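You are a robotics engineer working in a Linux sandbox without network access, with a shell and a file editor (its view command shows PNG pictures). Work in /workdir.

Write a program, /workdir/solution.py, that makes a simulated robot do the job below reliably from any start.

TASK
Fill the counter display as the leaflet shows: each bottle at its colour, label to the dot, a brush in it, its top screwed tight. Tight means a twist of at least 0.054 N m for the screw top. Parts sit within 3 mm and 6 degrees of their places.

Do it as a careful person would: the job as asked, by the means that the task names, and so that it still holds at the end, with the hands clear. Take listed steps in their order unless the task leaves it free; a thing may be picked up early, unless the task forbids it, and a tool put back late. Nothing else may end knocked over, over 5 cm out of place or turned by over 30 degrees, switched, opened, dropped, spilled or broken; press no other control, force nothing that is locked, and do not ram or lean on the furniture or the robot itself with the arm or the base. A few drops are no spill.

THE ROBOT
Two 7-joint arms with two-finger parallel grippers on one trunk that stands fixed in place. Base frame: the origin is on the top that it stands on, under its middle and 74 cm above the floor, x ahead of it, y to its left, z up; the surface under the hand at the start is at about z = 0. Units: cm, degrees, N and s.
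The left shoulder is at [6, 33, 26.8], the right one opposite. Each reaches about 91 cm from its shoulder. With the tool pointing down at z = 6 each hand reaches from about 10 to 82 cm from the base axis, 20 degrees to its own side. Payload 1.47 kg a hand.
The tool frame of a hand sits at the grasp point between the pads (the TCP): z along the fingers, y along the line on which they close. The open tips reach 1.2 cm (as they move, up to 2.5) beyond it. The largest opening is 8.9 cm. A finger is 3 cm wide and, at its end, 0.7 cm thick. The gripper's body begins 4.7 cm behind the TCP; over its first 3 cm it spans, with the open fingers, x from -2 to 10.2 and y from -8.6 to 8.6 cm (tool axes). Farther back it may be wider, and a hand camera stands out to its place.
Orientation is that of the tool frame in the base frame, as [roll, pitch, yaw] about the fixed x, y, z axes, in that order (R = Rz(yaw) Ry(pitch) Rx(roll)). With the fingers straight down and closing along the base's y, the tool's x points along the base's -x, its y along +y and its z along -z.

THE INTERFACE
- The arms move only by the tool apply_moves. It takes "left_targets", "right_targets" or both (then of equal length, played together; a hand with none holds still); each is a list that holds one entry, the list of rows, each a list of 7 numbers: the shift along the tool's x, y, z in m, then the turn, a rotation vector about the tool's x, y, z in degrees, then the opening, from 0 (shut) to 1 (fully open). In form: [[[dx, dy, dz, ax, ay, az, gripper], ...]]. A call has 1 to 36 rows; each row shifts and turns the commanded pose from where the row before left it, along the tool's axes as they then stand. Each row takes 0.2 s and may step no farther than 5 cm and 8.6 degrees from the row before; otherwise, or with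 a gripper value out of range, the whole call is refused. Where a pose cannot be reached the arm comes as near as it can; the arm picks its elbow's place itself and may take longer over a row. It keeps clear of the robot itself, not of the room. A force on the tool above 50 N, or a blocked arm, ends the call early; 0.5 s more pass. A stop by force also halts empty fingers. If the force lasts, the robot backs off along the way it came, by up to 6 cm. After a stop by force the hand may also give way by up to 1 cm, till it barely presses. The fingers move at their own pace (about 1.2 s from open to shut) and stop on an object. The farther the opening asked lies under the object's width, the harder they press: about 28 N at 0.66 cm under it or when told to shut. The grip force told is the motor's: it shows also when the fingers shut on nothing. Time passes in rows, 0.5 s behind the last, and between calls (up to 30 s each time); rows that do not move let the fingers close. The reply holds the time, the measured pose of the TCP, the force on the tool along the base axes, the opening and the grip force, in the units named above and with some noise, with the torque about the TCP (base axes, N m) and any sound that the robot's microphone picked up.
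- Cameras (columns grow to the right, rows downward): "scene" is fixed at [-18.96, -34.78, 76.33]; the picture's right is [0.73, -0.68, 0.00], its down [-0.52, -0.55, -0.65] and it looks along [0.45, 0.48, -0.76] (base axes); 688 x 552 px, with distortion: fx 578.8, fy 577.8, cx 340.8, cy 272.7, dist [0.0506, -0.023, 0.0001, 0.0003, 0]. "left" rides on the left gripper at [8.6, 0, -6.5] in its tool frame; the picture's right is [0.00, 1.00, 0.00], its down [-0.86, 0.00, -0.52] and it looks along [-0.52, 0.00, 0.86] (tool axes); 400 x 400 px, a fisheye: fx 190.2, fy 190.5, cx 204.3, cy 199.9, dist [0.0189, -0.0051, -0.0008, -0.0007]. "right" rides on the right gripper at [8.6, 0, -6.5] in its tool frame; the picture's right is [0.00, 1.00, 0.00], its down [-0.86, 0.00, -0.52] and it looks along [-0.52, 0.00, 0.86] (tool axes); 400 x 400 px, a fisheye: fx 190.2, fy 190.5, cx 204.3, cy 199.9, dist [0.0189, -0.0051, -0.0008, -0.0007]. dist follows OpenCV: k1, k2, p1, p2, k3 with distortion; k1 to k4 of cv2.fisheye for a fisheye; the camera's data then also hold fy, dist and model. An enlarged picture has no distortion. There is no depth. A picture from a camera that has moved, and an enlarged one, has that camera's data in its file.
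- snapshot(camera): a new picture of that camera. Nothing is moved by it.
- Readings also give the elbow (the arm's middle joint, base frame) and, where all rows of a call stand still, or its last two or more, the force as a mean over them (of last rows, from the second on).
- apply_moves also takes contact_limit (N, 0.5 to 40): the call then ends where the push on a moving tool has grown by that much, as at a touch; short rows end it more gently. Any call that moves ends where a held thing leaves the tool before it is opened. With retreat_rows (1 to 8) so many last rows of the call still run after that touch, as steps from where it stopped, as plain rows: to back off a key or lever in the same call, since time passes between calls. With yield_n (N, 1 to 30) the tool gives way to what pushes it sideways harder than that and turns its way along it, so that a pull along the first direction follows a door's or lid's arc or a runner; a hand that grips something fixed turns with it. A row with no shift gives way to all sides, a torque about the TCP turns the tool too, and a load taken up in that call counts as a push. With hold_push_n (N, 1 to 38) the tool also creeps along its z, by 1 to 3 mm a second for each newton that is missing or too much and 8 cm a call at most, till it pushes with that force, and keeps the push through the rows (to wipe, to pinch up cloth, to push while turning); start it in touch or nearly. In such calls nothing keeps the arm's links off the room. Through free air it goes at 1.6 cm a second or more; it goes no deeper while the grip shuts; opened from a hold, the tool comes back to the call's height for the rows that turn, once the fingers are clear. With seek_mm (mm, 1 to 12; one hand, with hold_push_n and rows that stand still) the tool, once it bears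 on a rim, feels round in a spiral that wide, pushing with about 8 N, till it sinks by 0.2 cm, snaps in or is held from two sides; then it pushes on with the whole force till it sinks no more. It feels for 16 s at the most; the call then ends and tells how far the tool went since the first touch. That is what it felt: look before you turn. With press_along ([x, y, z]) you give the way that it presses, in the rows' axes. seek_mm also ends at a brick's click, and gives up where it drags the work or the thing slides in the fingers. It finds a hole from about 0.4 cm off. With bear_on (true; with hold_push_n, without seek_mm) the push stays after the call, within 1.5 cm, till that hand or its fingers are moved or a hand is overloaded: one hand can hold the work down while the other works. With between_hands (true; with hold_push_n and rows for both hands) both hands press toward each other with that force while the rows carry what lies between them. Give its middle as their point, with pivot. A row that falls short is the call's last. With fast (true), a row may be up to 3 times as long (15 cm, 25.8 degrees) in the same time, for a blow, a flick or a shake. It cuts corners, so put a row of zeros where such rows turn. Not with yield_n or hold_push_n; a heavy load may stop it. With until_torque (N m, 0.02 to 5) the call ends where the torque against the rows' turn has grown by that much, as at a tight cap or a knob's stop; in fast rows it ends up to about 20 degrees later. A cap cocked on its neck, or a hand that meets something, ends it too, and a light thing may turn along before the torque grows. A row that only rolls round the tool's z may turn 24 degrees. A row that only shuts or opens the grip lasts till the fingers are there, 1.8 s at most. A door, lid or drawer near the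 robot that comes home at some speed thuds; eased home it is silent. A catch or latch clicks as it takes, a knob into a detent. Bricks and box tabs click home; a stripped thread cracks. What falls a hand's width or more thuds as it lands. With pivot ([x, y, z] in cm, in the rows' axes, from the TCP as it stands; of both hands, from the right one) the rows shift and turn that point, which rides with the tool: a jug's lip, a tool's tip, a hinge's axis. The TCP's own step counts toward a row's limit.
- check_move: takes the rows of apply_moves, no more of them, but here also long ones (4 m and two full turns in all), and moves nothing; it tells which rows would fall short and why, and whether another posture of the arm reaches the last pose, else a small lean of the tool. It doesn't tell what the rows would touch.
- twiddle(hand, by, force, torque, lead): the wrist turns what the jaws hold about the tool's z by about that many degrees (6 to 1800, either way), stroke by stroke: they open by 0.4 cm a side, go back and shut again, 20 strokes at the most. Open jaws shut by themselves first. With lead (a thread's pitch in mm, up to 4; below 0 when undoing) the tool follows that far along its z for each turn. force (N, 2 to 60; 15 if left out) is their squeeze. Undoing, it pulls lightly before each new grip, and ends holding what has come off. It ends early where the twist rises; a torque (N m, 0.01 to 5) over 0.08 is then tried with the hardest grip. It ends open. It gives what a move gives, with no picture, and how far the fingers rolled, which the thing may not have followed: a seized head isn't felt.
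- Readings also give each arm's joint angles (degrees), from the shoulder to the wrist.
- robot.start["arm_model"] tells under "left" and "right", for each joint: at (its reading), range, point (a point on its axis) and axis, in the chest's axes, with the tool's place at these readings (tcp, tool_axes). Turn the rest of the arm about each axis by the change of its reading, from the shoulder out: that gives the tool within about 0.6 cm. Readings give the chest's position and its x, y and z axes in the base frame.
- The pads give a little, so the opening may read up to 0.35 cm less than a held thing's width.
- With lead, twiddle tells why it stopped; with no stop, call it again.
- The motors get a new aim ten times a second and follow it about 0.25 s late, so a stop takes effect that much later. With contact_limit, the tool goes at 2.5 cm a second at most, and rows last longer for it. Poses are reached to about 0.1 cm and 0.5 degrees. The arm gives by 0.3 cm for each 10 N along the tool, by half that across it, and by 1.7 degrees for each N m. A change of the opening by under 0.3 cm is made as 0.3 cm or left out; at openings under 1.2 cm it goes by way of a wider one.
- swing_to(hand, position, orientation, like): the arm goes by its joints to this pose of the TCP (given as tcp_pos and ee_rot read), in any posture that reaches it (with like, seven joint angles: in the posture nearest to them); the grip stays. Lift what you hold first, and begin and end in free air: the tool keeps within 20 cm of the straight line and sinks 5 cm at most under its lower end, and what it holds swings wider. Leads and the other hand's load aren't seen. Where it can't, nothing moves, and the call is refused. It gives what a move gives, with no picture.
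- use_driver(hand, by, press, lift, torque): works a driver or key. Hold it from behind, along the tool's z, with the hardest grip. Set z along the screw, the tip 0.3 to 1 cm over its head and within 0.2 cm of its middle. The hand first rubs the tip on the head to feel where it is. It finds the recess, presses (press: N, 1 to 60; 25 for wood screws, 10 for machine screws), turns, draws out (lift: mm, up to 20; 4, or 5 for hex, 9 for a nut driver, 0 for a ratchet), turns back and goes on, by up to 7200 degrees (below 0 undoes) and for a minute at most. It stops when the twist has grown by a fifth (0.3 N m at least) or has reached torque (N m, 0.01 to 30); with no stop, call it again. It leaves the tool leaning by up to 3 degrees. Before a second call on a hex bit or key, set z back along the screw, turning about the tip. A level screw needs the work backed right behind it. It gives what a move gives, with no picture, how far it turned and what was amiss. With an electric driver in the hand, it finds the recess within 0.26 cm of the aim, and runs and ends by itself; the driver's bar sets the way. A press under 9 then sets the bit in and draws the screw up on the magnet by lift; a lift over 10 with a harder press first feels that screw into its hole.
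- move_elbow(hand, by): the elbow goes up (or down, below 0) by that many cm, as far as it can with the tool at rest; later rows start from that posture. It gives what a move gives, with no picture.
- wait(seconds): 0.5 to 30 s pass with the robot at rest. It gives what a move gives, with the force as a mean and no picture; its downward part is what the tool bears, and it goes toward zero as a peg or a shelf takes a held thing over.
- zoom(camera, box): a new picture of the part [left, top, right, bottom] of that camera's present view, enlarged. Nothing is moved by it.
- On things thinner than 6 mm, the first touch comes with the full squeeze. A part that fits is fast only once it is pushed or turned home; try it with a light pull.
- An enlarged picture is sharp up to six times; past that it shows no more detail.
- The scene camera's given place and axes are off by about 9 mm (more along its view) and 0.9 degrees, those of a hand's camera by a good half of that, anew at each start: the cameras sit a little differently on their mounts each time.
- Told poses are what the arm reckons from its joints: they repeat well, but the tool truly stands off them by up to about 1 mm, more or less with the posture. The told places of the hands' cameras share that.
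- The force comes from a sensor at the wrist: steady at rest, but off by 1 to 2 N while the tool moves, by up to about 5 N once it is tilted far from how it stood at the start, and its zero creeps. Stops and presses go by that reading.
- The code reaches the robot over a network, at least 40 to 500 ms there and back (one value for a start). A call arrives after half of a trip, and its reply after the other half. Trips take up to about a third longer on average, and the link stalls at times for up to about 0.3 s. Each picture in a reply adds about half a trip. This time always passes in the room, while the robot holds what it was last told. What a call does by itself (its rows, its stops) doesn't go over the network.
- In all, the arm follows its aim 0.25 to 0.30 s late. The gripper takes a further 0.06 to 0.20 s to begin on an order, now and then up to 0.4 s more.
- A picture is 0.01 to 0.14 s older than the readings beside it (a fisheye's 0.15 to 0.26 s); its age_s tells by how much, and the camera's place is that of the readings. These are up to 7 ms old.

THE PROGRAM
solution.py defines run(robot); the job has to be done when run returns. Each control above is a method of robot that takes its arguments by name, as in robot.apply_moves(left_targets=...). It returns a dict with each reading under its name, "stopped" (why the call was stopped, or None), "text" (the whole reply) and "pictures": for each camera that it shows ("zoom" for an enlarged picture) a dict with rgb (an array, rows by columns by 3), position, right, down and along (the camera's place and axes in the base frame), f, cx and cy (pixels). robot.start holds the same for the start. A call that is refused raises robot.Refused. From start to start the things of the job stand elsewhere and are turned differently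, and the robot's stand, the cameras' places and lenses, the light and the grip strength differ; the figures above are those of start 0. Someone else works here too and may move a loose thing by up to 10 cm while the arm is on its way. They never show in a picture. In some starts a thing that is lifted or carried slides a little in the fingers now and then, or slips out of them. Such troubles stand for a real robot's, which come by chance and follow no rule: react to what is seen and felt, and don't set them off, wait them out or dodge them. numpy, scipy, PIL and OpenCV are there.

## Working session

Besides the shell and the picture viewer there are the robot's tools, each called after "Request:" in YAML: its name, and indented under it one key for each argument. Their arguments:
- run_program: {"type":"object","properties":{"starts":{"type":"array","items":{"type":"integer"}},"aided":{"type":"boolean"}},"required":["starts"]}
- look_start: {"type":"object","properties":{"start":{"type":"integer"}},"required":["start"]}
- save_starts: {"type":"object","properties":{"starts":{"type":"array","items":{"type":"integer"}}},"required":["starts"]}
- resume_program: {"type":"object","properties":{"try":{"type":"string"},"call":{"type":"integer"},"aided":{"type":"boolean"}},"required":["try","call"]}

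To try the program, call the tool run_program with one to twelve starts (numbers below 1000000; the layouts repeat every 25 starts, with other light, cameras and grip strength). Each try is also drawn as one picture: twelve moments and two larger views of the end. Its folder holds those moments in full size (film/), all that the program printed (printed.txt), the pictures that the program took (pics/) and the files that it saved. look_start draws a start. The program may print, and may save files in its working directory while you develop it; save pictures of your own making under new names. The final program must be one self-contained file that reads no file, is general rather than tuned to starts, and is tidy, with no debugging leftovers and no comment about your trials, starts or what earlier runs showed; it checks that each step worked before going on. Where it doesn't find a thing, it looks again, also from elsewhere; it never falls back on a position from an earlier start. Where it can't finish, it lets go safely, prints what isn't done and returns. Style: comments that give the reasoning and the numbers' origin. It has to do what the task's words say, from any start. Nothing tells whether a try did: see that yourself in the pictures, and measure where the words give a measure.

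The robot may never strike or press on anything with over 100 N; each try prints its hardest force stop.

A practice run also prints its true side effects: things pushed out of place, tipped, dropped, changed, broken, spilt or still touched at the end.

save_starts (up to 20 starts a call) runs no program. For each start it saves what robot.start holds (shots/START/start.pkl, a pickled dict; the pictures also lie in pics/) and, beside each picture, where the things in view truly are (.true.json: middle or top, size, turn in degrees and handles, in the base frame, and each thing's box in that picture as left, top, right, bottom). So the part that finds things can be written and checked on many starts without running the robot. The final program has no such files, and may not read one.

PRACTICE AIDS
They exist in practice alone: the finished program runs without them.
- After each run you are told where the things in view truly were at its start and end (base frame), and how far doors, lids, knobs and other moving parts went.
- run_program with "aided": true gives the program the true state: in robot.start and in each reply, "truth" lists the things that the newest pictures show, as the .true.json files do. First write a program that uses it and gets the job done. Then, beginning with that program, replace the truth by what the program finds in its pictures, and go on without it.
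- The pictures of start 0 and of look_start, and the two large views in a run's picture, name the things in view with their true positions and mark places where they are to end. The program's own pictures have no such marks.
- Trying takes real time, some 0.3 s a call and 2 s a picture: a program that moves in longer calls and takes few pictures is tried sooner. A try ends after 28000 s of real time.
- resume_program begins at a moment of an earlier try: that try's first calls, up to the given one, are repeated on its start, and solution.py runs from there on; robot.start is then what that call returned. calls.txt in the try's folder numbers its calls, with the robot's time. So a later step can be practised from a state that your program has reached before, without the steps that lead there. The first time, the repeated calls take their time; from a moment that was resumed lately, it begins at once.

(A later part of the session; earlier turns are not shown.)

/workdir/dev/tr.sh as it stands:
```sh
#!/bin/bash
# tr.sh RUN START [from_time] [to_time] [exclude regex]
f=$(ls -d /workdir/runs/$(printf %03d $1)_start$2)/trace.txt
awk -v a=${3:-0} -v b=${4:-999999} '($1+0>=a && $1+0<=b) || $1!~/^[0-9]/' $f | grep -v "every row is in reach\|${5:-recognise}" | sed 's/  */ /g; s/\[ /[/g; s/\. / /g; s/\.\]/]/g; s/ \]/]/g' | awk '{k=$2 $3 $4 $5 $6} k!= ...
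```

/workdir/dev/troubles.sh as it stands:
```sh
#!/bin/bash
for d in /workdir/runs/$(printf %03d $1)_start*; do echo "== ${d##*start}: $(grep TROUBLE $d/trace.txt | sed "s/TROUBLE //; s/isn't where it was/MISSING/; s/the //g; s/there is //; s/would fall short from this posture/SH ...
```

Request:
run_program:
  starts: [151,157,159,163,165,174,150,154,160,152,153,156]
  aided: true

```text
start 151: the program ran to its end; ended at 1907 s after 1047 calls; force stops 0; side effects: none; picture: runs/036_start151/film.png
truly, at the start (base frame, cm): counter display middle [21.3, -11.2, 1.1], turned -87.0 degrees; square bottle middle [19.5, 35.4, 2.5], turned 161.0 degrees; bottle brush insert middle [22.4, -32.7, 3.4], turned -112.0 degrees; square bottle middle [6.2, -50.0, 2.5], turned -22.0 degrees; bottle brush insert middle [21.1, -35.9, 3.4], turned -112.0 degrees; square bottle middle [42.1, 22.1, 2.5], turned -44.0 degrees; bottle brush insert middle [19.7, -39.1, 3.4], turned -112.0 degrees; square bottle middle [32.2, 10.1, 2.5], turned -79.0 degrees; bottle brush insert middle [26.1, -34.2, 3.4], turned -112.0 degrees; square bottle middle [24.3, 26.1, 2.5], turned 70.0 degrees; bottle brush insert middle [24.8, -37.4, 3.4], turned -112.0 degrees; square bottle middle [13.9, -47.9, 2.5], turned -60.0 degrees; bottle brush insert middle [23.4, -40.7, 3.4], turned -112.0 degrees; header card middle [34.8, -30.8, 6.1], turned -87.0 degrees; screw top middle [6.4, 6.4, 1.0], turned 139.0 degrees; screw top middle [12.1, 17.4, 1.0], turned 133.0 degrees
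truly, at the end (base frame, cm): counter display middle [21.3, -11.2, 1.1], turned -87.0 degrees; square bottle middle [20.7, 1.3, 3.7], turned -87.0 degrees; square bottle middle [20.9, -3.7, 3.7], turned -87.0 degrees; square bottle middle [21.1, -8.7, 3.7], turned -87.0 degrees; square bottle middle [21.4, -13.7, 3.7], turned -87.0 degrees; square bottle middle [21.6, -18.7, 3.7], turned -87.0 degrees; square bottle middle [21.8, -23.7, 3.7], turned -87.0 degrees; header card middle [25.5, -11.1, 6.3], turned -87.0 degrees; screw top middle [21.1, -8.7, 6.7], turned -158.0 degrees; screw top middle [21.6, -18.7, 6.7], turned -55.0 degrees; screw top middle [20.9, -3.7, 6.7], turned 92.0 degrees; screw top middle [21.8, -23.7, 6.7], turned -150.0 degrees; screw top middle [21.4, -13.7, 6.7], turned -48.0 degrees; screw top middle [20.7, 1.3, 6.7], turned 66.0 degrees
The display is filled.

start 157: the program ran to its end; ended at 1351 s after 882 calls; force stops 1, the hardest at 50 N; side effects: none; picture: runs/036_start157/film.png
truly, at the start (base frame, cm): counter display middle [19.1, 8.2, 1.1], turned -88.0 degrees; bottle brush insert middle [19.7, -15.1, 3.4], turned -95.0 degrees; square bottle middle [5.2, -24.0, 2.5], turned 110.0 degrees; bottle brush insert middle [19.4, -18.6, 3.4], turned -95.0 degrees; square bottle middle [44.4, 36.7, 2.5], turned 7.0 degrees; bottle brush insert middle [19.1, -22.1, 3.4], turned -95.0 degrees; square bottle middle [19.7, 47.5, 2.5], turned -100.0 degrees; bottle brush insert middle [23.7, -15.4, 3.4], turned -95.0 degrees; square bottle middle [26.6, 55.6, 2.5], turned -54.0 degrees; bottle brush insert middle [23.4, -18.9, 3.4], turned -95.0 degrees; square bottle middle [26.9, -33.1,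 2.5], turned -34.0 degrees; bottle brush insert middle [23.1, -22.4, 3.4], turned -95.0 degrees; header card middle [32.2, -12.1, 6.1], turned -87.0 degrees; screw top middle [28.3, 24.6, 1.7], turned -72.0 degrees; screw top middle [17.1, 31.0, 1.0], turned 82.0 degrees; screw top middle [37.4, 22.6, 1.7], turned -90.0 degrees
truly, at the end (base frame, cm): counter display middle [19.1, 8.2, 1.1], turned -88.0 degrees; square bottle middle [18.8, 20.7, 3.7], turned -88.0 degrees; bottle brush insert middle [19.7, -15.1, 3.4], turned -95.0 degrees; square bottle middle [5.2, -24.0, 2.5], turned 110.0 degrees; bottle brush insert middle [19.4, -18.6, 3.4], turned -95.0 degrees; square bottle middle [19.0, 10.7, 3.7], turned -88.0 degrees; bottle brush insert middle [19.1, -22.1, 3.4], turned -95.0 degrees; square bottle middle [19.1, 5.7, 3.7], turned -88.0 degrees; bottle brush insert middle [23.7, -15.4, 3.4], turned -95.0 degrees; square bottle middle [19.3, 0.7, 3.7], turned -88.0 degrees; bottle brush insert middle [23.4, -18.9, 3.4], turned -95.0 degrees; square bottle middle [19.4, -4.3, 3.7], turned -89.0 degrees; bottle brush insert middle [23.1, -22.4, 3.4], turned -95.0 degrees; header card middle [32.2, -12.1, 6.1], turned -87.0 degrees; screw top middle [28.3, 24.6, 1.7], turned -72.0 degrees; screw top middle [17.1, 31.0, 1.0], turned 82.0 degrees
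Not done: 1 x bottle, 6 x brush, 6 x top, 1 x card, as a bottle can't be found or brought to its place.

start 159: the program ran to its end; ended at 1979 s after 1064 calls; force stops 0; side effects: none; picture: runs/036_start159/film.png
truly, at the start (base frame, cm): counter display middle [26.6, 13.7, 1.1], turned -175.0 degrees; square bottle middle [9.0, 47.4, 2.5], turned -142.0 degrees; bottle brush insert middle [17.9, -3.4, 3.4], turned -98.0 degrees; square bottle middle [8.8, -16.9, 2.5], turned 126.0 degrees; bottle brush insert middle [17.4, -6.9, 3.4], turned -98.0 degrees; square bottle middle [26.7, 54.5, 2.5], turned 155.0 degrees; bottle brush insert middle [16.9, -10.4, 3.4], turned -98.0 degrees; square bottle middle [16.1, 43.0, 2.5], turned -147.0 degrees; bottle brush insert middle [21.9, -4.0, 3.4], turned -98.0 degrees; square bottle middle [37.5, 58.7, 2.5], turned -118.0 degrees; bottle brush insert middle [21.4, -7.5, 3.4], turned -98.0 degrees; square bottle middle [28.9, -23.4, 2.5], turned -4.0 degrees; bottle brush insert middle [20.9, -10.9, 3.4], turned -98.0 degrees; header card middle [37.7, -7.7, 6.1], turned -109.0 degrees; screw top middle [2.5, 21.8, 1.0], turned -158.0 degrees; screw top middle [34.9, 40.0, 1.0], turned -151.0 degrees
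truly, at the end (base frame, cm): counter display middle [26.6, 13.6, 1.1], turned -175.0 degrees; square bottle middle [39.1, 14.6, 3.7], turned -175.0 degrees; square bottle middle [34.1, 14.2, 3.7], turned -175.0 degrees; bottle brush insert middle [24.1, 13.5, 4.5], turned -55.0 degrees; square bottle middle [29.1, 13.9, 3.7], turned -175.0 degrees; bottle brush insert middle [14.1, 12.7, 4.5], turned -85.0 degrees; square bottle middle [24.1, 13.4, 3.7], turned -174.0 degrees; square bottle middle [19.1, 13.0, 3.7], turned -174.0 degrees; square bottle middle [14.1, 12.6, 3.7], turned -174.0 degrees; header card middle [27.0, 9.4, 6.3], turned -175.0 degrees; screw top middle [39.1, 14.6, 6.7], turned -3.0 degrees; screw top middle [24.1, 13.4, 6.7], turned -99.0 degrees; screw top middle [29.1, 13.9, 6.7], turned -77.0 degrees; screw top middle [14.1, 12.6, 6.7], turned -171.0 degrees; screw top middle [34.1, 14.2, 6.7], turned -69.0 degrees; screw top middle [19.1, 13.0, 6.7], turned -109.0 degrees
The display is filled.

start 163: the program ran to its end; ended at 2173 s after 1388 calls; force stops 0; side effects: none; picture: runs/036_start163/film.png
truly, at the start (base frame, cm): counter display middle [23.2, -0.6, 1.1], turned -85.0 degrees; bottle brush insert middle [22.5, -21.0, 3.4], turned -99.0 degrees; square bottle middle [9.7, -12.7, 2.5], turned 169.0 degrees; bottle brush insert middle [22.0, -24.5, 3.4], turned -99.0 degrees; square bottle middle [14.5, 27.6, 2.5], turned -159.0 degrees; bottle brush insert middle [21.4, -27.9, 3.4], turned -99.0 degrees; square bottle middle [21.1, 33.4, 2.5], turned -99.0 degrees; bottle brush insert middle [26.5, -21.6, 3.4], turned -99.0 degrees; bottle brush insert middle [25.9, -25.1, 3.4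], turned -99.0 degrees; square bottle middle [25.1, -36.4, 2.5], turned -23.0 degrees; bottle brush insert middle [25.4, -28.6, 3.4], turned -99.0 degrees; header card middle [35.6, -29.7, 6.1], turned -88.0 degrees; screw top middle [12.5, 10.0, 1.0], turned 140.0 degrees; screw top middle [12.5, 21.7, 1.7], turned -62.0 degrees; screw top middle [19.3, 21.4, 1.7], turned -123.0 degrees; screw top middle [31.2, 21.8, 1.0], turned 70.0 degrees
truly, at the end (base frame, cm): counter display middle [23.2, -0.6, 1.1], turned -85.0 degrees; square bottle middle [22.1, 11.8, 3.7], turned -84.0 degrees; square bottle middle [22.6, 6.8, 3.7], turned -84.0 degrees; square bottle middle [23.0, 1.8, 3.7], turned -84.0 degrees; square bottle middle [23.4, -3.1, 3.7], turned -84.0 degrees; square bottle middle [23.9, -8.1, 3.7], turned -84.0 degrees; square bottle middle [24.3, -13.1, 3.7], turned -84.0 degrees; header card middle [35.6, -29.7, 6.1], turned -88.0 degrees; screw top middle [23.0, 1.8, 6.7], turned 111.0 degrees; screw top middle [23.9, -8.1, 6.7], turned -142.0 degrees; screw top middle [22.6, 6.8, 6.7], turned -84.0 degrees; screw top middle [23.4, -3.1, 6.7], turned -90.0 degrees; screw top middle [22.1, 11.8, 6.7], turned -168.0 degrees; screw top middle [24.3, -13.1, 6.7], turned 88.0 degrees
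Not done: 1 x card, as a card can't be found or brought to its place.

start 165: the program ran to its end; ended at 1780 s after 1076 calls; force stops 0; side effects: none; picture: runs/036_start165/film.png
truly, at the start (base frame, cm): counter display middle [21.5, -21.1, 1.1], turned -90.0 degrees; square bottle middle [9.4, 18.5, 2.5], turned -177.0 degrees; bottle brush insert middle [22.7, -43.8, 3.4], turned -84.0 degrees; square bottle middle [15.8, -48.8, 2.5], turned 5.0 degrees; bottle brush insert middle [23.1, -47.3, 3.4], turned -84.0 degrees; square bottle middle [45.3, 8.0, 2.5], turned -140.0 degrees; bottle brush insert middle [23.4, -50.8, 3.4], turned -84.0 degrees; square bottle middle [21.7, 16.8, 2.5], turned -85.0 degrees; bottle brush insert middle [26.7, -43.4, 3.4], turned -84.0 degrees; square bottle middle [36.1, 11.0, 2.5], turned -144.0 degrees; bottle brush insert middle [27.0, -46.9, 3.4], turned -84.0 degrees; square bottle middle [20.6, -57.5, 2.5], turned -69.0 degrees; bottle brush insert middle [27.4, -50.4, 3.4], turned -84.0 degrees; header card middle [36.1, -46.4, 6.1], turned -84.0 degrees; screw top middle [6.5, -6.1, 1.0], turned 16.0 degrees; screw top middle [17.3, 0.0, 1.7], turned -120.0 degrees
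truly, at the end (base frame, cm): counter display middle [21.6, -21.1, 1.1], turned -90.0 degrees; square bottle middle [21.6, -8.6, 3.7], turned -89.0 degrees; bottle brush insert middle [21.6, -8.6, 4.5], turned -180.0 degrees; square bottle middle [21.6, -13.6, 3.7], turned -89.0 degrees; bottle brush insert middle [21.5, -18.6, 4.5], turned 62.0 degrees; square bottle middle [21.6, -18.6, 3.7], turned -89.0 degrees; bottle brush insert middle [21.7, -33.5, 4.5], turned -54.0 degrees; square bottle middle [21.6, -23.6, 3.7], turned -89.0 degrees; bottle brush insert middle [21.6, -13.6, 4.5], turned 61.0 degrees; square bottle middle [21.6, -28.6, 3.7], turned -89.0 degrees; bottle brush insert middle [21.6, -23.6, 4.5], turned -31.0 degrees; square bottle middle [21.6, -33.6, 3.7], turned -89.0 degrees; bottle brush insert middle [21.6, -28.6, 4.5], turned -28.0 degrees; header card middle [25.6, -21.1, 6.3], turned -90.0 degrees; screw top middle [21.6, -23.6, 6.7], turned -43.0 degrees; screw top middle [21.6, -13.6, 6.7], turned -142.0 degrees
The display is filled.

start 174: the program ran to its end; ended at 1824 s after 1090 calls; force stops 0; side effects: none; picture: runs/036_start174/film.png
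truly, at the start (base frame, cm): counter display middle [22.7, -20.7, 1.1], turned -85.0 degrees; square bottle middle [12.8, 20.7, 2.5], turned 151.0 degrees; bottle brush insert middle [22.8, -44.8, 3.4], turned -105.0 degrees; square bottle middle [21.7, -62.1, 2.5], turned -115.0 degrees; square bottle middle [41.2, 6.5, 2.5], turned 156.0 degrees; square bottle middle [2.7, 9.9, 2.5], turned -109.0 degrees; bottle brush insert middle [26.6, -45.9, 3.4], turned -105.0 degrees; square bottle middle [31.8, 23.7, 2.5], turned 96.0 degrees; bottle brush insert middle [25.7, -49.3, 3.4], turned -105.0 degrees; square bottle middle [28.4, -63.8, 2.5], turned -4.0 degrees; header card middle [38.4, -42.1, 6.1], turned -91.0 degrees; screw top middle [3.9, -8.2, 1.0], turned -38.0 degrees; screw top middle [37.4, -5.7, 1.0], turned 130.0 degrees; screw top middle [14.4, 7.5, 1.0], turned -163.0 degrees; screw top middle [28.4, 2.1, 1.0], turned 99.0 degrees; screw top middle [32.2, -1.9, 1.0], turned -88.0 degrees
truly, at the end (base frame, cm): counter display middle [22.7, -20.7, 1.1], turned -85.0 degrees; square bottle middle [21.7, -8.2, 3.7], turned -85.0 degrees; bottle brush insert middle [21.7, -8.2, 4.5], turned -21.0 degrees; square bottle middle [22.1, -13.2, 3.7], turned -85.0 degrees; bottle brush insert middle [22.5, -18.2, 4.5], turned -80.0 degrees; square bottle middle [22.5, -18.2, 3.7], turned -85.0 degrees; bottle brush insert middle [23.3, -28.1, 4.5], turned -51.0 degrees; square bottle middle [22.9, -23.2, 3.7], turned -85.0 degrees; bottle brush insert middle [22.1, -13.2, 4.5], turned -81.0 degrees; square bottle middle [23.3, -28.2, 3.7], turned -85.0 degrees; bottle brush insert middle [22.9, -23.2, 4.5], turned -51.0 degrees; square bottle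 middle [23.7, -33.1, 3.7], turned -85.0 degrees; bottle brush insert middle [23.7, -33.1, 4.5], turned -44.0 degrees; header card middle [26.9, -20.4, 6.3], turned -85.0 degrees; screw top middle [22.9, -23.2, 6.7], turned -67.0 degrees; screw top middle [23.3, -28.2, 6.7], turned -123.0 degrees
The display is filled.

start 150: the program ran to its end; ended at 1482 s after 959 calls; force stops 0; side effects: none; picture: runs/036_start150/film.png
truly, at the start (base frame, cm): counter display middle [27.3, 20.8, 1.1], turned -135.0 degrees; square bottle middle [25.1, 67.1, 2.5], turned -108.0 degrees; bottle brush insert middle [19.5, -2.2, 3.4], turned -57.0 degrees; square bottle middle [0.5, -14.2, 2.5], turned -24.0 degrees; bottle brush insert middle [21.4, -5.2, 3.4], turned -57.0 degrees; square bottle middle [38.0, 52.0, 2.5], turned -110.0 degrees; bottle brush insert middle [23.3, -8.1, 3.4], turned -57.0 degrees; square bottle middle [11.9, 56.5, 2.5], turned -119.0 degrees; bottle brush insert middle [22.9, -0.1, 3.4], turned -57.0 degrees; square bottle middle [43.8, 57.1, 2.5], turned 94.0 degrees; bottle brush insert middle [24.7, -3.0, 3.4], turned -57.0 degrees; square bottle middle [17.6, -14.8, 2.5], turned -111.0 degrees; bottle brush insert middle [26.6, -6.0, 3.4], turned -57.0 degrees; header card middle [37.8, -7.3, 6.1], turned -87.0 degrees; screw top middle [13.1, 43.3, 1.7], turned -76.0 degrees; screw top middle [21.2, 50.8, 1.0], turned 136.0 degrees
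truly, at the end (base frame, cm): counter display middle [27.3, 20.8, 1.1], turned -135.0 degrees; square bottle middle [36.2, 29.6, 3.7], turned -135.0 degrees; square bottle middle [32.6, 26.0, 3.7], turned -134.0 degrees; square bottle middle [29.1, 22.5, 3.7], turned -135.0 degrees; square bottle middle [25.5, 19.0, 3.7], turned -135.0 degrees; square bottle middle [21.9, 15.5, 3.7], turned -134.0 degrees; square bottle middle [18.4, 12.0, 3.7], turned -135.0 degrees; header card middle [30.2, 17.9, 6.3], turned -136.0 degrees; screw top middle [25.5, 19.0, 6.7], turned -148.0 degrees; screw top middle [18.4, 12.0, 6.7], turned -97.0 degrees; screw top middle [36.2, 29.6, 6.7], turned 112.0 degrees; screw top middle [29.1, 22.5, 6.7], turned -142.0 degrees; screw top middle [32.6, 26.0, 6.7], turned -77.0 degrees; screw top middle [21.9, 15.5, 6.7], turned -54.0 degrees
The display is filled.

start 154: the program ran to its end; ended at 1876 s after 1156 calls; force stops 0; side effects: none; picture: runs/036_start154/film.png
truly, at the start (base frame, cm): counter display middle [18.8, -1.0, 1.1], turned -101.0 degrees; square bottle middle [22.9, 37.4, 2.5], turned -25.0 degrees; bottle brush insert middle [18.5, -23.7, 3.4], turned -80.0 degrees; square bottle middle [12.1, -42.5, 2.5], turned -11.0 degrees; bottle brush insert middle [19.1, -27.1, 3.4], turned -80.0 degrees; square bottle middle [39.6, 20.1, 2.5], turned 2.0 degrees; bottle brush insert middle [19.7, -30.6, 3.4], turned -80.0 degrees; square bottle middle [18.5, 32.2, 2.5], turned -84.0 degrees; bottle brush insert middle [22.4, -23.0, 3.4], turned -80.0 degrees; square bottle middle [30.5, 41.6, 2.5], turned -14.0 degrees; bottle brush insert middle [23.0, -26.4, 3.4], turned -80.0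 degrees; square bottle middle [31.4, -38.4, 2.5], turned -168.0 degrees; bottle brush insert middle [23.6, -29.9, 3.4], turned -80.0 degrees; header card middle [38.7, -17.8, 6.1], turned -102.0 degrees; screw top middle [21.2, 20.9, 1.7], turned -104.0 degrees; screw top middle [14.8, 23.1, 1.7], turned -96.0 degrees
truly, at the end (base frame, cm): counter display middle [18.8, -1.0, 1.1], turned -101.0 degrees; square bottle middle [21.2, 11.3, 3.7], turned -100.0 degrees; square bottle middle [20.3, 6.4, 3.7], turned -100.0 degrees; square bottle middle [19.3, 1.5, 3.7], turned -100.0 degrees; square bottle middle [18.4, -3.4, 3.7], turned -100.0 degrees; square bottle middle [17.5, -8.3, 3.7], turned -100.0 degrees; square bottle middle [16.5, -13.2, 3.7], turned -100.0 degrees; header card middle [23.0, -1.7, 6.3], turned -101.0 degrees; screw top middle [16.5, -13.2, 6.7], turned -141.0 degrees; screw top middle [20.3, 6.4, 6.7], turned -99.0 degrees; screw top middle [19.3, 1.5, 6.7], turned -105.0 degrees; screw top middle [18.4, -3.4, 6.7], turned -59.0 degrees; screw top middle [21.2, 11.3, 6.7], turned 44.0 degrees; screw top middle [17.5, -8.3, 6.7], turned -28.0 degrees
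The display is filled.

start 160: the program ran to its end; ended at 1923 s after 1122 calls; force stops 0; side effects: none; picture: runs/036_start160/film.png
truly, at the start (base frame, cm): counter display middle [18.9, 8.9, 1.1], turned -89.0 degrees; square bottle middle [11.8, 47.5, 2.5], turned 19.0 degrees; bottle brush insert middle [18.2, -16.1, 3.4], turned -69.0 degrees; square bottle middle [7.6, -21.1, 2.5], turned -91.0 degrees; bottle brush insert middle [19.5, -19.4, 3.4], turned -69.0 degrees; square bottle middle [36.7, 40.1, 2.5], turned -50.0 degrees; bottle brush insert middle [20.8, -22.6, 3.4], turned -69.0 degrees; square bottle middle [20.2, 39.9, 2.5], turned -147.0 degrees; bottle brush insert middle [21.9, -14.7, 3.4], turned -69.0 degrees; square bottle middle [42.7, 42.1, 2.5], turned 26.0 degrees; bottle brush insert middle [23.2, -17.9, 3.4], turned -69.0 degrees; square bottle middle [19.5, -34.9, 2.5], turned 119.0 degrees; bottle brush insert middle [24.5, -21.2, 3.4], turned -69.0 degrees; header card middle [37.7, -8.7, 6.1], turned -94.0 degrees; screw top middle [4.9, 21.4, 1.0], turned -41.0 degrees; screw top middle [19.1, 32.7, 1.0], turned -149.0 degrees
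truly, at the end (base frame, cm): counter display middle [18.8, 8.9, 1.1], turned -89.0 degrees; square bottle middle [18.6, 21.4, 3.7], turned -88.0 degrees; bottle brush insert middle [18.7, 16.5, 4.5], turned -28.0 degrees; square bottle middle [18.7, 16.4, 3.7], turned -89.0 degrees; bottle brush insert middle [18.8, 6.5, 4.5], turned -86.0 degrees; square bottle middle [18.7, 11.5, 3.7], turned -88.0 degrees; square bottle middle [18.8, 6.4, 3.7], turned -88.0 degrees; bottle brush insert middle [18.5, 21.5, 4.5], turned -26.0 degrees; square bottle middle [18.9, 1.4, 3.7], turned -88.0 degrees; square bottle middle [19.0, -3.5, 3.7], turned -88.0 degrees; header card middle [23.0, 9.0, 6.3], turned -89.0 degrees; screw top middle [18.7, 11.5, 6.7], turned 173.0 degrees; screw top middle [18.7, 16.4, 6.7], turned -118.0 degrees; screw top middle [18.8, 6.4, 6.7], turned -109.0 degrees; screw top middle [18.6, 21.4, 6.7], turned 37.0 degrees; screw top middle [18.9, 1.4, 6.7], turned -83.0 degrees
The display is filled.

start 152: the program ran to its end; ended at 1583 s after 1015 calls; force stops 0; side effects: none; picture: runs/036_start152/film.png
truly, at the start (base frame, cm): counter display middle [24.6, -21.0, 1.1], turned -89.0 degrees; square bottle middle [15.9, 20.7, 2.5], turned 162.0 degrees; bottle brush insert middle [14.4, -43.1, 3.4], turned -76.0 degrees; square bottle middle [7.1, -52.6, 2.5], turned -124.0 degrees; bottle brush insert middle [15.2, -46.5, 3.4], turned -76.0 degrees; square bottle middle [26.2, 15.1, 2.5], turned -7.0 degrees; bottle brush insert middle [16.0, -49.9, 3.4], turned -76.0 degrees; bottle brush insert middle [18.2, -42.1, 3.4], turned -76.0 degrees; square bottle middle [38.6, 12.0, 2.5], turned -97.0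 degrees; bottle brush insert middle [19.1, -45.5, 3.4], turned -76.0 degrees; square bottle middle [27.5, -63.3, 2.5], turned -164.0 degrees; bottle brush insert middle [19.9, -48.9, 3.4], turned -76.0 degrees; header card middle [37.1, -44.3, 6.1], turned -86.0 degrees; screw top middle [19.5, 6.4, 1.0], turned 143.0 degrees; screw top middle [29.0, -0.7, 1.0], turned -50.0 degrees; screw top middle [36.8, 4.0, 1.0], turned -39.0 degrees
truly, at the end (base frame, cm): counter display middle [24.6, -21.0, 1.1], turned -89.0 degrees; square bottle middle [24.5, -8.5, 3.7], turned -89.0 degrees; bottle brush insert middle [24.5, -13.5, 4.5], turned 67.0 degrees; square bottle middle [24.5, -13.5, 3.7], turned -89.0 degrees; bottle brush insert middle [24.6, -23.5, 4.5], turned 60.0 degrees; square bottle middle [24.6, -18.5, 3.7], turned -89.0 degrees; bottle brush insert middle [24.8, -33.6, 4.5], turned -2.0 degrees; square bottle middle [24.6, -23.6, 3.7], turned -88.0 degrees; bottle brush insert middle [24.5, -8.5, 4.5], turned 65.0 degrees; square bottle middle [24.7, -28.6, 3.7], turned -88.0 degrees; bottle brush insert middle [24.6, -18.6, 4.5], turned 64.0 degrees; square bottle middle [24.7, -33.5, 3.7], turned -89.0 degrees; bottle brush insert middle [24.7, -28.6, 4.5], turned 9.0 degrees; header card middle [28.8, -21.1, 6.3], turned -90.0 degrees; screw top middle [24.6, -18.5, 6.7], turned 96.0 degrees; screw top middle [24.6, -23.6, 6.7], turned -78.0 degrees
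The display is filled.

start 153: the program ran to its end; ended at 1681 s after 1041 calls; force stops 0; side effects: none; picture: runs/036_start153/film.png
truly, at the start (base frame, cm): counter display middle [23.5, -21.4, 1.1], turned 91.0 degrees; square bottle middle [6.8, 11.8, 2.5], turned -62.0 degrees; bottle brush insert middle [20.5, -41.5, 3.4], turned -90.0 degrees; square bottle middle [10.8, -45.5, 2.5], turned 82.0 degrees; bottle brush insert middle [20.5, -45.0, 3.4], turned -90.0 degrees; square bottle middle [38.3, -1.0, 2.5], turned 34.0 degrees; bottle brush insert middle [20.5, -48.5, 3.4], turned -90.0 degrees; square bottle middle [13.7, 15.0, 2.5], turned 54.0 degrees; bottle brush insert middle [24.5, -41.5, 3.4], turned -90.0 degrees; square bottle middle [27.5, 20.1, 2.5], turned 130.0 degrees; bottle brush insert middle [24.5, -45.0, 3.4], turned -90.0 degrees; square bottle middle [19.5, -62.5, 2.5], turned 165.0 degrees; bottle brush insert middle [24.5, -48.5, 3.4], turned -90.0 degrees; header card middle [36.0, -43.9, 6.1], turned -83.0 degrees; screw top middle [30.9, 4.1, 1.0], turned -94.0 degrees; screw top middle [10.5, -1.7, 1.7], turned -117.0 degrees
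truly, at the end (base frame, cm): counter display middle [23.5, -21.4, 1.1], turned 91.0 degrees; square bottle middle [23.7, -33.9, 3.7], turned 92.0 degrees; square bottle middle [23.6, -28.9, 3.7], turned 92.0 degrees; square bottle middle [23.5, -23.9, 3.7], turned 91.0 degrees; square bottle middle [23.5, -18.9, 3.7], turned 92.0 degrees; square bottle middle [23.4, -13.9, 3.7], turned 92.0 degrees; square bottle middle [23.3, -8.9, 3.7], turned 92.0 degrees; header card middle [19.2, -21.4, 6.3], turned 91.0 degrees; screw top middle [23.5, -18.9, 6.7], turned 62.0 degrees; screw top middle [23.5, -23.9, 6.7], turned -142.0 degrees; screw top middle [23.7, -33.9, 6.7], turned 52.0 degrees; screw top middle [23.4, -13.9, 6.7], turned -145.0 degrees; screw top middle [23.6, -28.9, 6.7], turned 28.0 degrees; screw top middle [23.3, -8.9, 6.7], turned 65.0 degrees
The display is filled.

start 156: the program ran to its end; ended at 2650 s after 1430 calls; force stops 1, the hardest at 50 N; side effects: none; picture: runs/036_start156/film.png
truly, at the start (base frame, cm): counter display middle [15.8, -8.5, 1.1], turned -90.0 degrees; square bottle middle [36.6, 23.6, 2.5], turned 53.0 degrees; bottle brush insert middle [20.8, -28.9, 3.4], turned -95.0 degrees; square bottle middle [14.2, -44.9, 2.5], turned 100.0 degrees; bottle brush insert middle [20.5, -32.4, 3.4], turned -95.0 degrees; square bottle middle [29.6, 16.1, 2.5], turned -104.0 degrees; bottle brush insert middle [20.2, -35.9, 3.4], turned -95.0 degrees; square bottle middle [13.2, 25.0, 2.5], turned -138.0 degrees; bottle brush insert middle [24.8, -29.3, 3.4], turned -95.0 degrees; square bottle middle [29.0, 29.3, 2.5], turned 63.0 degrees; bottle brush insert middle [24.5, -32.8, 3.4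], turned -95.0 degrees; square bottle middle [31.6, -42.4, 2.5], turned -114.0 degrees; bottle brush insert middle [24.1, -36.3, 3.4], turned -95.0 degrees; header card middle [35.0, -26.1, 6.1], turned -84.0 degrees; screw top middle [9.4, 13.0, 1.0], turned -80.0 degrees; screw top middle [6.1, 6.3, 1.7], turned -122.0 degrees
truly, at the end (base frame, cm): counter display middle [15.8, -8.5, 1.1], turned -90.0 degrees; square bottle middle [15.8, 4.0, 3.7], turned -90.0 degrees; bottle brush insert middle [15.9, 4.0, 4.5], turned -144.0 degrees; square bottle middle [15.9, -1.0, 3.7], turned -90.0 degrees; bottle brush insert middle [15.8, -6.0, 4.5], turned -157.0 degrees; square bottle middle [15.9, -6.0, 3.7], turned -90.0 degrees; bottle brush insert middle [15.8, -16.0, 4.5], turned 24.0 degrees; square bottle middle [15.8, -11.0, 3.7], turned -90.0 degrees; bottle brush insert middle [15.9, -1.0, 4.5], turned -156.0 degrees; square bottle middle [15.7, -16.0, 3.7], turned -90.0 degrees; bottle brush insert middle [24.4, -32.8, 3.4], turned -85.0 degrees; square bottle middle [15.8, -21.0, 3.7], turned -90.0 degrees; bottle brush insert middle [15.8, -11.0, 4.5], turned 23.0 degrees; header card middle [35.0, -26.1, 6.1], turned -84.0 degrees; screw top middle [9.4, 13.0, 1.0], turned -80.0 degrees; screw top middle [6.1, 6.3, 1.7], turned -122.0 degrees
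Not done: 1 x brush, 6 x top, 1 x card, as a brush can't be found or brought to its place.
```

```bash
cd /workdir/dev; W=900 ./troubles.sh 36; grep -h REPORT ../runs/036_start{151,159,165,174,150,154,160,152,153}/trace.txt | grep -v brush | cut -c1-220
```

```text
== 150: 
== 151: 
== 152: 
== 153: 
== 154: 612 a brush MISSING;815,863,1133 a top MISSING;1151,
== 156: 624 a bottle MISSING;992 a brush MISSING;1359,
== 157: 246 a bottle MISSING;313,445,570,726 left arm SHORT;734 a bottle MISSING;770 left arm SHORT;780 a bottle MISSING;827 right arm SHORT;834 a bottle MISSING;926 left arm SHORT;952 a bottle MISSING;988 left arm SHORT;1037 a bottle MISSING;1169 left arm SHORT;1206 a bottle MISSING;1272 right arm SHORT;
== 159: 
== 160: 539 a bottle MISSING;
== 163: 231 a bottle MISSING;339,412,450,1933 a card MISSING;
== 165: 
== 174: 452 a bottle MISSING;1397 a top doesn't get tight;
1902 REPORT square bottle (-0.0 0.2 z3.7 y0 t0) (-0.0 0.1 z3.7 y0 t0) (-0.0 0.0 z3.7 y0 t0) (0.0 0.1 z3.7 y0 t0) (0.0 0.0 z3.7 y0 t0) (0.0 -0.1 z3.7 y0 t0)
1902 REPORT screw top (-0.0 0.0 z6.7 y-71 t0) (0.0 0.0 z6.7 y32 t0)
1902 REPORT header card (0.1 0.1 z6.3 y0 t0)
1974 REPORT square bottle (-0.0 0.2 z3.7 y0 t0) (-0.0 0.2 z3.7 y0 t0) (-0.0 0.0 z3.7 y0 t0) (0.0 0.1 z3.7 y1 t0) (0.0 0.0 z3.7 y1 t0) (0.0 0.0 z3.7 y1 t0)
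1974 REPORT screw top (-0.0 0.2 z6.7 y172 t0) (0.0 0.1 z6.7 y76 t0)
1974 REPORT header card (-0.0 0.1 z6.3 y0 t0)
1776 REPORT square bottle (-0.0 0.1 z3.7 y1 t0) (-0.0 0.1 z3.7 y1 t0) (0.0 0.1 z3.7 y1 t0) (0.0 0.1 z3.7 y1 t0) (0.0 0.1 z3.7 y1 t0) (0.0 0.1 z3.7 y1 t0)
1776 REPORT screw top (0.0 0.1 z6.7 y47 t0) (-0.0 0.1 z6.7 y-52 t0)
1776 REPORT header card (0.0 -0.1 z6.3 y0 t3)
1819 REPORT square bottle (-0.0 0.2 z3.7 y0 t0) (-0.0 0.2 z3.7 y0 t0) (-0.0 0.1 z3.7 y0 t0) (0.0 0.1 z3.7 y0 t0) (0.0 0.0 z3.7 y0 t0) (-0.1 0.0 z3.7 y0 t0)
1819 REPORT screw top (0.0 0.1 z6.7 y18 t0) (0.0 0.0 z6.7 y-38 t0)
1819 REPORT header card (0.1 0.1 z6.3 y0 t0)
1478 REPORT square bottle (-0.0 0.2 z3.7 y0 t0) (0.1 0.2 z3.7 y1 t0) (0.0 0.2 z3.7 y0 t0) (0.0 0.1 z3.7 y0 t0) (0.1 0.0 z3.7 y1 t0) (0.0 0.0 z3.7 y0 t0)
1478 REPORT screw top (0.0 0.1 z6.7 y-13 t0) (0.0 0.0 z6.7 y38 t0)
1478 REPORT header card (0.0 -0.0 z6.3 y-1 t0)
1871 REPORT square bottle (-0.0 0.1 z3.7 y1 t0) (-0.1 0.2 z3.7 y1 t0) (-0.0 0.1 z3.7 y1 t0) (-0.1 0.2 z3.7 y1 t0) (-0.1 0.2 z3.7 y1 t0) (-0.1 0.2 z3.7 y1 t0)
1871 REPORT screw top (-0.1 0.2 z6.7 y-40 t0) (-0.1 0.2 z6.7 y2 t0)
1871 REPORT header card (-0.1 0.1 z6.3 y0 t0)
1919 REPORT square bottle (-0.0 0.1 z3.7 y1 t0) (-0.0 0.1 z3.7 y0 t0) (-0.1 0.0 z3.7 y1 t0) (-0.0 0.1 z3.7 y1 t0) (0.0 0.1 z3.7 y1 t0) (-0.1 0.1 z3.7 y1 t0)
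1919 REPORT screw top (-0.1 0.0 z6.7 y-98 t0) (-0.0 0.1 z6.7 y-29 t0)
1919 REPORT header card (-0.0 0.1 z6.3 y0 t0)
1579 REPORT square bottle (0.0 0.2 z3.7 y0 t0) (-0.0 0.1 z3.7 y0 t0) (0.0 0.1 z3.7 y0 t0) (0.1 0.1 z3.7 y1 t0) (0.1 0.1 z3.7 y1 t0) (-0.0 -0.0 z3.7 y0 t0)
1579 REPORT screw top (0.0 0.1 z6.7 y-175 t0) (0.1 0.1 z6.7 y11 t0)
1579 REPORT header card (0.2 0.1 z6.3 y-1 t0)
1677 REPORT square bottle (-0.0 0.1 z3.7 y1 t0) (-0.0 0.1 z3.7 y1 t0) (0.0 0.1 z3.7 y0 t0) (-0.0 0.1 z3.7 y1 t0) (0.0 0.1 z3.7 y1 t0) (0.0 0.1 z3.7 y1 t0)
1677 REPORT screw top (-0.0 0.1 z6.7 y-29 t0) (0.0 0.1 z6.7 y127 t0)
1677 REPORT header card (0.1 0.2 z6.3 y0 t0)
```

```bash
cd /workdir/dev; W=230 ./tr.sh 36 157 200 1000 "recognise\|dots\|feel\|marks\|spots" | head -90
```

```text
204 found bottle [5.19 -24.02 1.85] 1.0 (array([0.01, 0.02, 0.65]), 110.0, 0)
209 found top [28.36 24.57 1.7] 1.0 (array([-0.06, 0.03, 0]), -72.0, 0)
213 found bottle [26.65 55.55 1.85] 1.0 (array([-0.05, 0.05, 0.65]), -54.0, 0)
216 found top [37.41 22.59 1.7] 1.0 (array([-9.11, 2.01, 0]), -72.0, 0)
236 plan stand 2.3
236 TAKE bottle 2 [44.49 36.62 1.85] left lean 16.0 [19 -26 -29 162 -25 28 -161]
246 confirm bottle 0.52 [-0.05 0.12 0] 2.6 0.77
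246 TROUBLE a bottle isn't where it was
251 found bottle [44.49 36.63 1.85] 1.0 (array([-0.09, 0.07, 0.65]), 7.0, 0)
262 plan home 2.3
262 TAKE bottle 3 [19.64 47.58 1.85] left lean 15.0 [-27 -33 -5 166 -15 59 -31]
269 confirm bottle 0.87 [-0.09 -0.04 0] 1.46 0.73
276 gripped bottle left 2.79 [0.03 0.07 -0.01]
277 PUT home 2.3 [19.12 5.75 1.2] [57 -16 -2 151 15 54 47]
295 DONE bottle 1 (array([-0.02, 0.01, 0.65]), -88.0, 0)
298 plan home inf
298 TAKE bottle 1 [5.19 -24.02 1.85] left lean 15.0 [100 15 -7 123 -8 28 -150]
313 confirm bottle 0.4 [-0.02 0.41 0] 9.13 0.73
313 TROUBLE a bottle isn't where it was
321 found bottle [5.16 -23.99 1.85] 1.0 (array([0.04, -0.01, 0.65]), 110.0, 0)
349 plan home 2.3
349 TAKE bottle 5 [26.83 -33.06 1.85] left lean 0.03 [72 54 -0 55 0 71 -51]
353 confirm bottle 0.89 [0.02 0.01 0] 0.08 0.88
359 gripped bottle left 2.79 [0.03 -0.01 -0.06]
360 PUT home 2.3 [19.39 -4.3 1.2] [70 -5 0 141 0 44 -108]
376 DONE bottle 2 (array([-0.04, -0.02, 0.65]), -89.0, 0)
394 plan home 2.3
394 TAKE bottle 4 [26.65 55.55 1.85] left lean 0.03 [-47 -21 0 159 0 42 79]
399 confirm bottle 0.78 [-0.03 -0 0] 0.25 0.89
405 gripped bottle left 2.79 [0.02 0.04 -0.02]
406 PUT home 2.3 [19.31 0.72 1.2] [68 -14 0 150 0 43 159]
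427 DONE bottle 3 (array([-0 , 0.04, 0.65]), -88.0, 0)
432 plan home 2.3
432 TAKE bottle 0 [15.13 57.82 1.85] left lean 15.0 [-59 -31 6 167 -16 46 106]
437 confirm bottle 0.85 [-0.03 0.01 0] 0.32 0.98
443 gripped bottle left 2.04 [0.04 0.05 -0.01]
445 TROUBLE a bottle isn't where it was
474 found bottle [12.99 63.44 1.85] 1.0 (array([0.01, 0.06, 0.65]), -123.0, 0)
490 plan home 2.3
490 TAKE bottle 0 [12.99 63.44 1.85] left lean 15.0 [-79 -36 -3 175 9 29 148]
496 confirm bottle 0.76 [0.01 0.12 0] 0.17 0.73
503 gripped bottle left 2.79 [0.05 -0.02 0.02]
504 PUT home 2.3 [18.77 20.65 1.2] [53 -43 3 169 -7 67 -30]
522 pressed -0.34 [-0.6 -0.7 6.4]
528 DONE bottle 4 (array([0.07, -0.01, 0.65]), -88.0, 0)
551 plan stand 2.3
551 TAKE bottle 2 [44.49 36.63 1.85] left lean 16.0 [19 -26 -28 162 -25 28 -161]
560 confirm bottle 0.56 [-0.01 0.11 0] 1.3 0.77
566 gripped bottle left 1.29 [-0.01 0.01 0.01]
568 PUT stand 2.3 [31 15 0] [42 -36 1 169 -17 37 -125]
570 TEXT swing_to ['stopped (left hand): the held thing left the tool; the commanded pose is now the measured one']
570 TROUBLE a bottle isn't where it was
597 found bottle [33.07 31.4 1.4] 0.0 (array([0.33, 0.4 , -0]), -84.0, 90)
597 plan shift 2.3
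597 TAKE bottle 2 [33.07 31.4 1.4] left lean 90.0 [1 -25 0 165 0 40 52]
608 confirm bottle 0.8 [0.04 0.06 0] 0.09 0.84
614 gripped bottle left 2.79 [-0.01 0.01 -0.01]
615 PUT shift 2.3 [30.7 13.19 1.4] [34 -19 0 161 0 39 114]
628 set down bottle -0.02 [-0.2 0.1 0.7]
631 plan stand 2.3
631 TAKE bottle 2 [31 15.02 1.4] left lean 58.0 [19 -19 -13 164 42 44 54]
638 confirm bottle 0.86 [-0 0.05 0] 0.26 0.48
644 gripped bottle left 2.79 [-0.05 0.04 -0.04]
645 PUT stand 2.3 [31 15 0] [2 -13 -6 166 71 62 -149]
648 REFUSED swing_to it found no way there; nothing moved [2.27 -13.11 -5.66 165.73 70.57 62.26 -148.73] [17.2, -30.7, -8.1, 162.2, 35.5, 53.3, 67.9] [2.2, -25.2, -0.6, 55.3, -2.6, 34.7, 1.1]
661 set down bottle 0.18 [-0.4 2.6 2.1]
666 plan home 2.3
666 TAKE bottle 2 [31 15 1.85] left lean 0.03 [36 -21 -0 159 -0 42 126]
680 confirm bottle 0.9 [0.01 0.07 0] 0.04 0.89
686 gripped bottle left 2.79 [-0.02 -0.04 0.03]
687 PUT home 2.3 [19 10.72 1.2] [60 -35 0 167 0 49 -29]
705 DONE bottle 5 (array([-0.01, -0.03, 0.65]), -88.0, 0)
712 plan home inf
712 TAKE bottle 1 [5.16 -23.99 1.85] left lean 15.0 [100 15 -7 123 -8 28 -150]
726 confirm bottle 0.36 [0.02 0.32 0] 4.7 0.73
726 TEXT check_move ["left hand would fall short: row 5 (row 5: the arm would meet the robot's body; short by 1.0 cm and 0.0 degrees; another posture of the arm reaches the last pose)"]
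726 TROUBLE the left arm would fall short from this posture
726 plan home inf
726 TAKE bottle 1 [5.16 -23.99 1.85] left lean 15.0 [54 20 40 122 -34 33 -132]
734 confirm bottle 0.36 [0.06 0.28 0] 5.17 0.73
734 TROUBLE a bottle isn't where it was
741 found bottle [5.17 -24 1.85] 1.0 (array([0.03, -0 , 0.65]), 110.0, 0)
752 plan home inf
752 TAKE bottle 1 [5.17 -24 1.85] left lean 15.0 [127 18 -34 123 8 28 -162]
762 REFUSED swing_to it found no way there; nothing moved [108.19 1.15 -5.46 121.4 7.5 46.49 -70.37] [116.0, -3.5, -37.3, 113.6, 2.0, 66.6, -125.6] [93.0, -24.9, 0.6, 54.7, 2.6, 35.2, -1.2]
770 confirm bottle 0.35 [0 0.34 0] 8.46 0.73
770 TEXT check_move ["left hand would fall short: row 5 (row 5: the arm would meet the robot's body; short by 1.0 cm and 0.0 degrees; another posture of the arm reaches the last pose)"]
770 TROUBLE the left arm would fall short from this posture
770 plan home inf
770 TAKE bottle 1 [5.17 -24 1.85] left lean 15.0 [28 43 74 118 -66 52 -114]
```

```bash
cd /workdir/dev; W=200 ./tr.sh 36 156 960 1500 "recognise\|dots\|marks\|spots" | head -70; grep -n -i "force" ../runs/036_start15{6,7}/trace.txt | grep -v "contact\|grew" | cut -c1-260 | head
```

```text
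962 DONE brush 3 (array([0.03, -0.05, -2.1]), -157.0, 0)
962 plan home 2.3
962 TAKE brush 3 [24.65 -32.3 5.5] left lean 0.03 [74 48 -0 60 0 72 -1]
982 confirm brush 0.83 [-0.3 -0.4 -0] 0.0 0.88
990 gripped brush left 1.2 [-0.01 0.01 -0.02]
992 TEXT apply_moves ['stopped in row 3 (left hand): the held thing left the tool; the commanded pose is now the measured one']
992 TROUBLE a brush isn't where it was
1276 TEXT swing_to ['stops so far: 1, the hardest at 50 N', 'stopped (left hand): the force on the tool passed its limit at 50 N (the readings are from after the stop); the commanded pose is now the m
1276 view failed the left arm's swing ended early: stopped (left hand): the force on the tool passed its limit at 50 N (the readings are from after the stop); the commanded pose is now the measured on
1288 TEXT apply_moves ['stops so far: 1, the hardest at 50 N']
1311 TEXT apply_moves ['stops so far: 1, the hardest at 50 N']
1311 plan home 2.3
1311 TAKE brush 3 [20.65 -35.8 5.5] left lean 15.0 [71 50 2 58 14 69 98]
1327 TEXT swing_to ['stops so far: 1, the hardest at 50 N']
1359 TEXT apply_moves ['stops so far: 1, the hardest at 50 N']
1359 confirm brush 0.51 [-0.48 0.05 -0] 0.0 0.76
1359 TROUBLE a brush isn't where it was
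1361 TEXT swing_to ['stops so far: 1, the hardest at 50 N']
1370 TEXT apply_moves ['stops so far: 1, the hardest at 50 N']
1387 block rack 0.9 [22.65 -32.3 0] -90.0
1387 plan home 2.3
1387 TAKE brush 3 [24.65 -35.8 5.5] right lean 15.0 [-8 -37 -2 161 -0 71 5]
1401 TEXT apply_moves ['stops so far: 1, the hardest at 50 N']
1404 TEXT swing_to ['stops so far: 1, the hardest at 50 N']
1405 confirm brush 0.76 [-0.53 -0.45 -0] 0.0 0.74
1412 gripped brush right 1.2 [-0.03 0.04 -0.03]
1414 PUT home 2.3 [15.73 -10.95 1.9] [56 -33 16 156 0 68 -36]
1418 TEXT swing_to ['stops so far: 1, the hardest at 50 N']
1427 feel brush 0.0 0.0 -0.05
1431 DONE brush 4 (array([-0 , 0.04, -2.1]), 23.0, 0)
1434 TEXT swing_to ['stops so far: 1, the hardest at 50 N']
1438 TEXT apply_moves ['stops so far: 1, the hardest at 50 N']
1498 TEXT apply_moves ['stops so far: 1, the hardest at 50 N']
../runs/036_start156/trace.txt:202:1276   TEXT swing_to ['stops so far: 1, the hardest at 50 N', 'stopped (left hand): the force on the tool passed its limit at 50 N (the readings are from after the stop); the commanded pose is now the measured one']
../runs/036_start156/trace.txt:203:1276 view failed the left arm's swing ended early: stopped (left hand): the force on the tool passed its limit at 50 N (the readings are from after the stop); the commanded pose is now the measured one
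../runs/036_start157/trace.txt:249:1322   TEXT swing_to ['stops so far: 1, the hardest at 50 N', 'stopped (left hand): the force on the tool passed its limit at 50 N (the readings are from after the stop); the commanded pose is now the measured one']
```

```bash
cd /workdir/dev; W=200 ./tr.sh 36 163 1900 2200 "recognise\|dots\|marks\|spots" | head -40
```

```text
1901 TEXT apply_moves ['head pan, tilt: [4.5, 62.6]']
1916 screw tight 714.0 [0 0.07 0.07 0.08]
1923 DONE top 6 (array([-0.42, 5 , -0.5]), -142.0, 0)
1923 plan home 2.3
1923 TAKE card 0 [35.85 -29.66 6.1] right lean 0.03 [6 -31 -0 153 -0 58 -86]
1924 TEXT apply_moves ['head pan, tilt: [4.5, 62.6]']
1926 TEXT swing_to ['head pan, tilt: [4.5, 62.6]']
1927 confirm card 0.97 [-0.05 -0.01 0] 0.45 0.9
1932 gripped card right 0.15 [0.05 0.01 0.02]
1933 TROUBLE a card isn't where it was
1934 TEXT swing_to ['head pan, tilt: [4.5, 62.6]']
2006 TEXT apply_moves ['head pan, tilt: [4.5, 62.6]']
2027 TEXT apply_moves ['head pan, tilt: [4.5, 62.6]']
2078 TEXT apply_moves ['head pan, tilt: [4.5, 62.6]']
2099 TEXT apply_moves ['head pan, tilt: [4.5, 62.6]']
2150 TEXT apply_moves ['head pan, tilt: [4.5, 62.6]']
2169 TEXT apply_moves ['head pan, tilt: [4.5, 62.6]']
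2169 REPORT square bottle (0.1 0.1 z3.7 y1 t0) (0.1 0.1 z3.7 y1 t0) (0.1 0.1 z3.7 y1 t0) (0.0 0.1 z3.7 y1 t0) (0.0 0.1 z3.7 y1 t0) (0.0 0.1 z3.7 y1 t0)
2169 REPORT bottle brush insert (0.1 0.1 z4.5 y-31 t0) (0.1 0.1 z4.5 y-30 t0) (0.0 0.1 z4.5 y-60 t0) (-0.0 0.2 z4.5 y-31 t0) (0.1 0.1 z4.5 y-28 t0) (-0.1 0.1 z4.5 y-60 t0)
2169 REPORT screw top (0.1 0.1 z6.7 y-164 t0) (0.0 0.1 z6.7 y-57 t0)
2169 REPORT header card
2172 TEXT swing_to ['head pan, tilt: [4.5, 62.6]']
2173 END real 1685.36 cpu 205.86
```

```bash
cd /workdir/runs/036_start163; grep -n "head pan" trace.txt | head -3; grep -B6 -m1 "head pan" trace.txt | cut -c1-250; grep -l "head pan" ../0*/trace.txt | head -20; awk '$1>=1926 && $1<=1940' trace.txt | cut -c1-250; ls; grep -n " 19[23][0-9]\." calls.txt | cut -c1-250 | head -20
```

```text
1:1   TEXT apply_moves ['head pan, tilt: [4.5, 62.6]']
2:3   TEXT apply_moves ['head pan, tilt: [4.5, 62.6]']
3:5   TEXT swing_to ['head pan, tilt: [4.5, 62.6]']
1   TEXT apply_moves ['head pan, tilt: [4.5, 62.6]']
../029_start115/trace.txt
../030_start115/trace.txt
../035_start143/trace.txt
../036_start163/trace.txt
../036_start174/trace.txt
1926   TEXT swing_to ['head pan, tilt: [4.5, 62.6]']
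1927   TEXT apply_moves ['head pan, tilt: [4.5, 62.6]']
1927 confirm card 0.97 [-0.05 -0.01  0.  ] 0.45 0.9
1927   TEXT check_move ['every row is in reach']
1928   TEXT apply_moves ['head pan, tilt: [4.5, 62.6]']
1931   TEXT apply_moves ['head pan, tilt: [4.5, 62.6]']
1932   TEXT apply_moves ['head pan, tilt: [4.5, 62.6]']
1932 gripped card right 0.15 [0.05 0.01 0.02]
1933   TEXT apply_moves ['head pan, tilt: [4.5, 62.6]', 'stopped in row 5 (right hand): the held thing left the tool; the commanded pose is now the measured one']
1933 TROUBLE a card isn't where it was
1934   TEXT swing_to ['head pan, tilt: [4.5, 62.6]']
1935   TEXT apply_moves ['head pan, tilt: [4.5, 62.6]']
1935 recognise [ 35.74 -29.68   0.  ] [0.27 0.29 0.23 0.29 0.19 0.32]
1938   TEXT swing_to ['head pan, tilt: [4.5, 62.6]']
1938   TEXT apply_moves ['head pan, tilt: [4.5, 62.6]']
1940   TEXT swing_to ['head pan, tilt: [4.5, 62.6]']
calls.txt
film
film.png
log.pkl
pics
printed.txt
solution.py
state_seen_210.pkl
state_trouble_1933.pkl
state_trouble_231.pkl
state_trouble_339.pkl
state_trouble_412.pkl
state_trouble_449.pkl
trace.txt
1190:1190 1920.0 s apply_moves
1191:1191 1920.8 s apply_moves
1192:1192 1921.9 s apply_moves
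1193:1193 1923.1 s apply_moves
1194:1194 1924.1 s apply_moves
1195:1195 1925.9 s swing_to
1196:1196 1926.7 s apply_moves
1197:1197 1926.8 s zoom
1198:1198 1927.0 s check_move
1199:1199 1927.8 s apply_moves
1200:1200 1930.7 s apply_moves
1201:1201 1931.9 s apply_moves
1202:1202 1933.3 s apply_moves
1203:1203 1934.5 s swing_to
1204:1204 1935.3 s apply_moves
1205:1205 1935.4 s zoom
1206:1206 1937.5 s swing_to
1207:1207 1938.3 s apply_moves
1208:1208 1938.4 s snapshot
```

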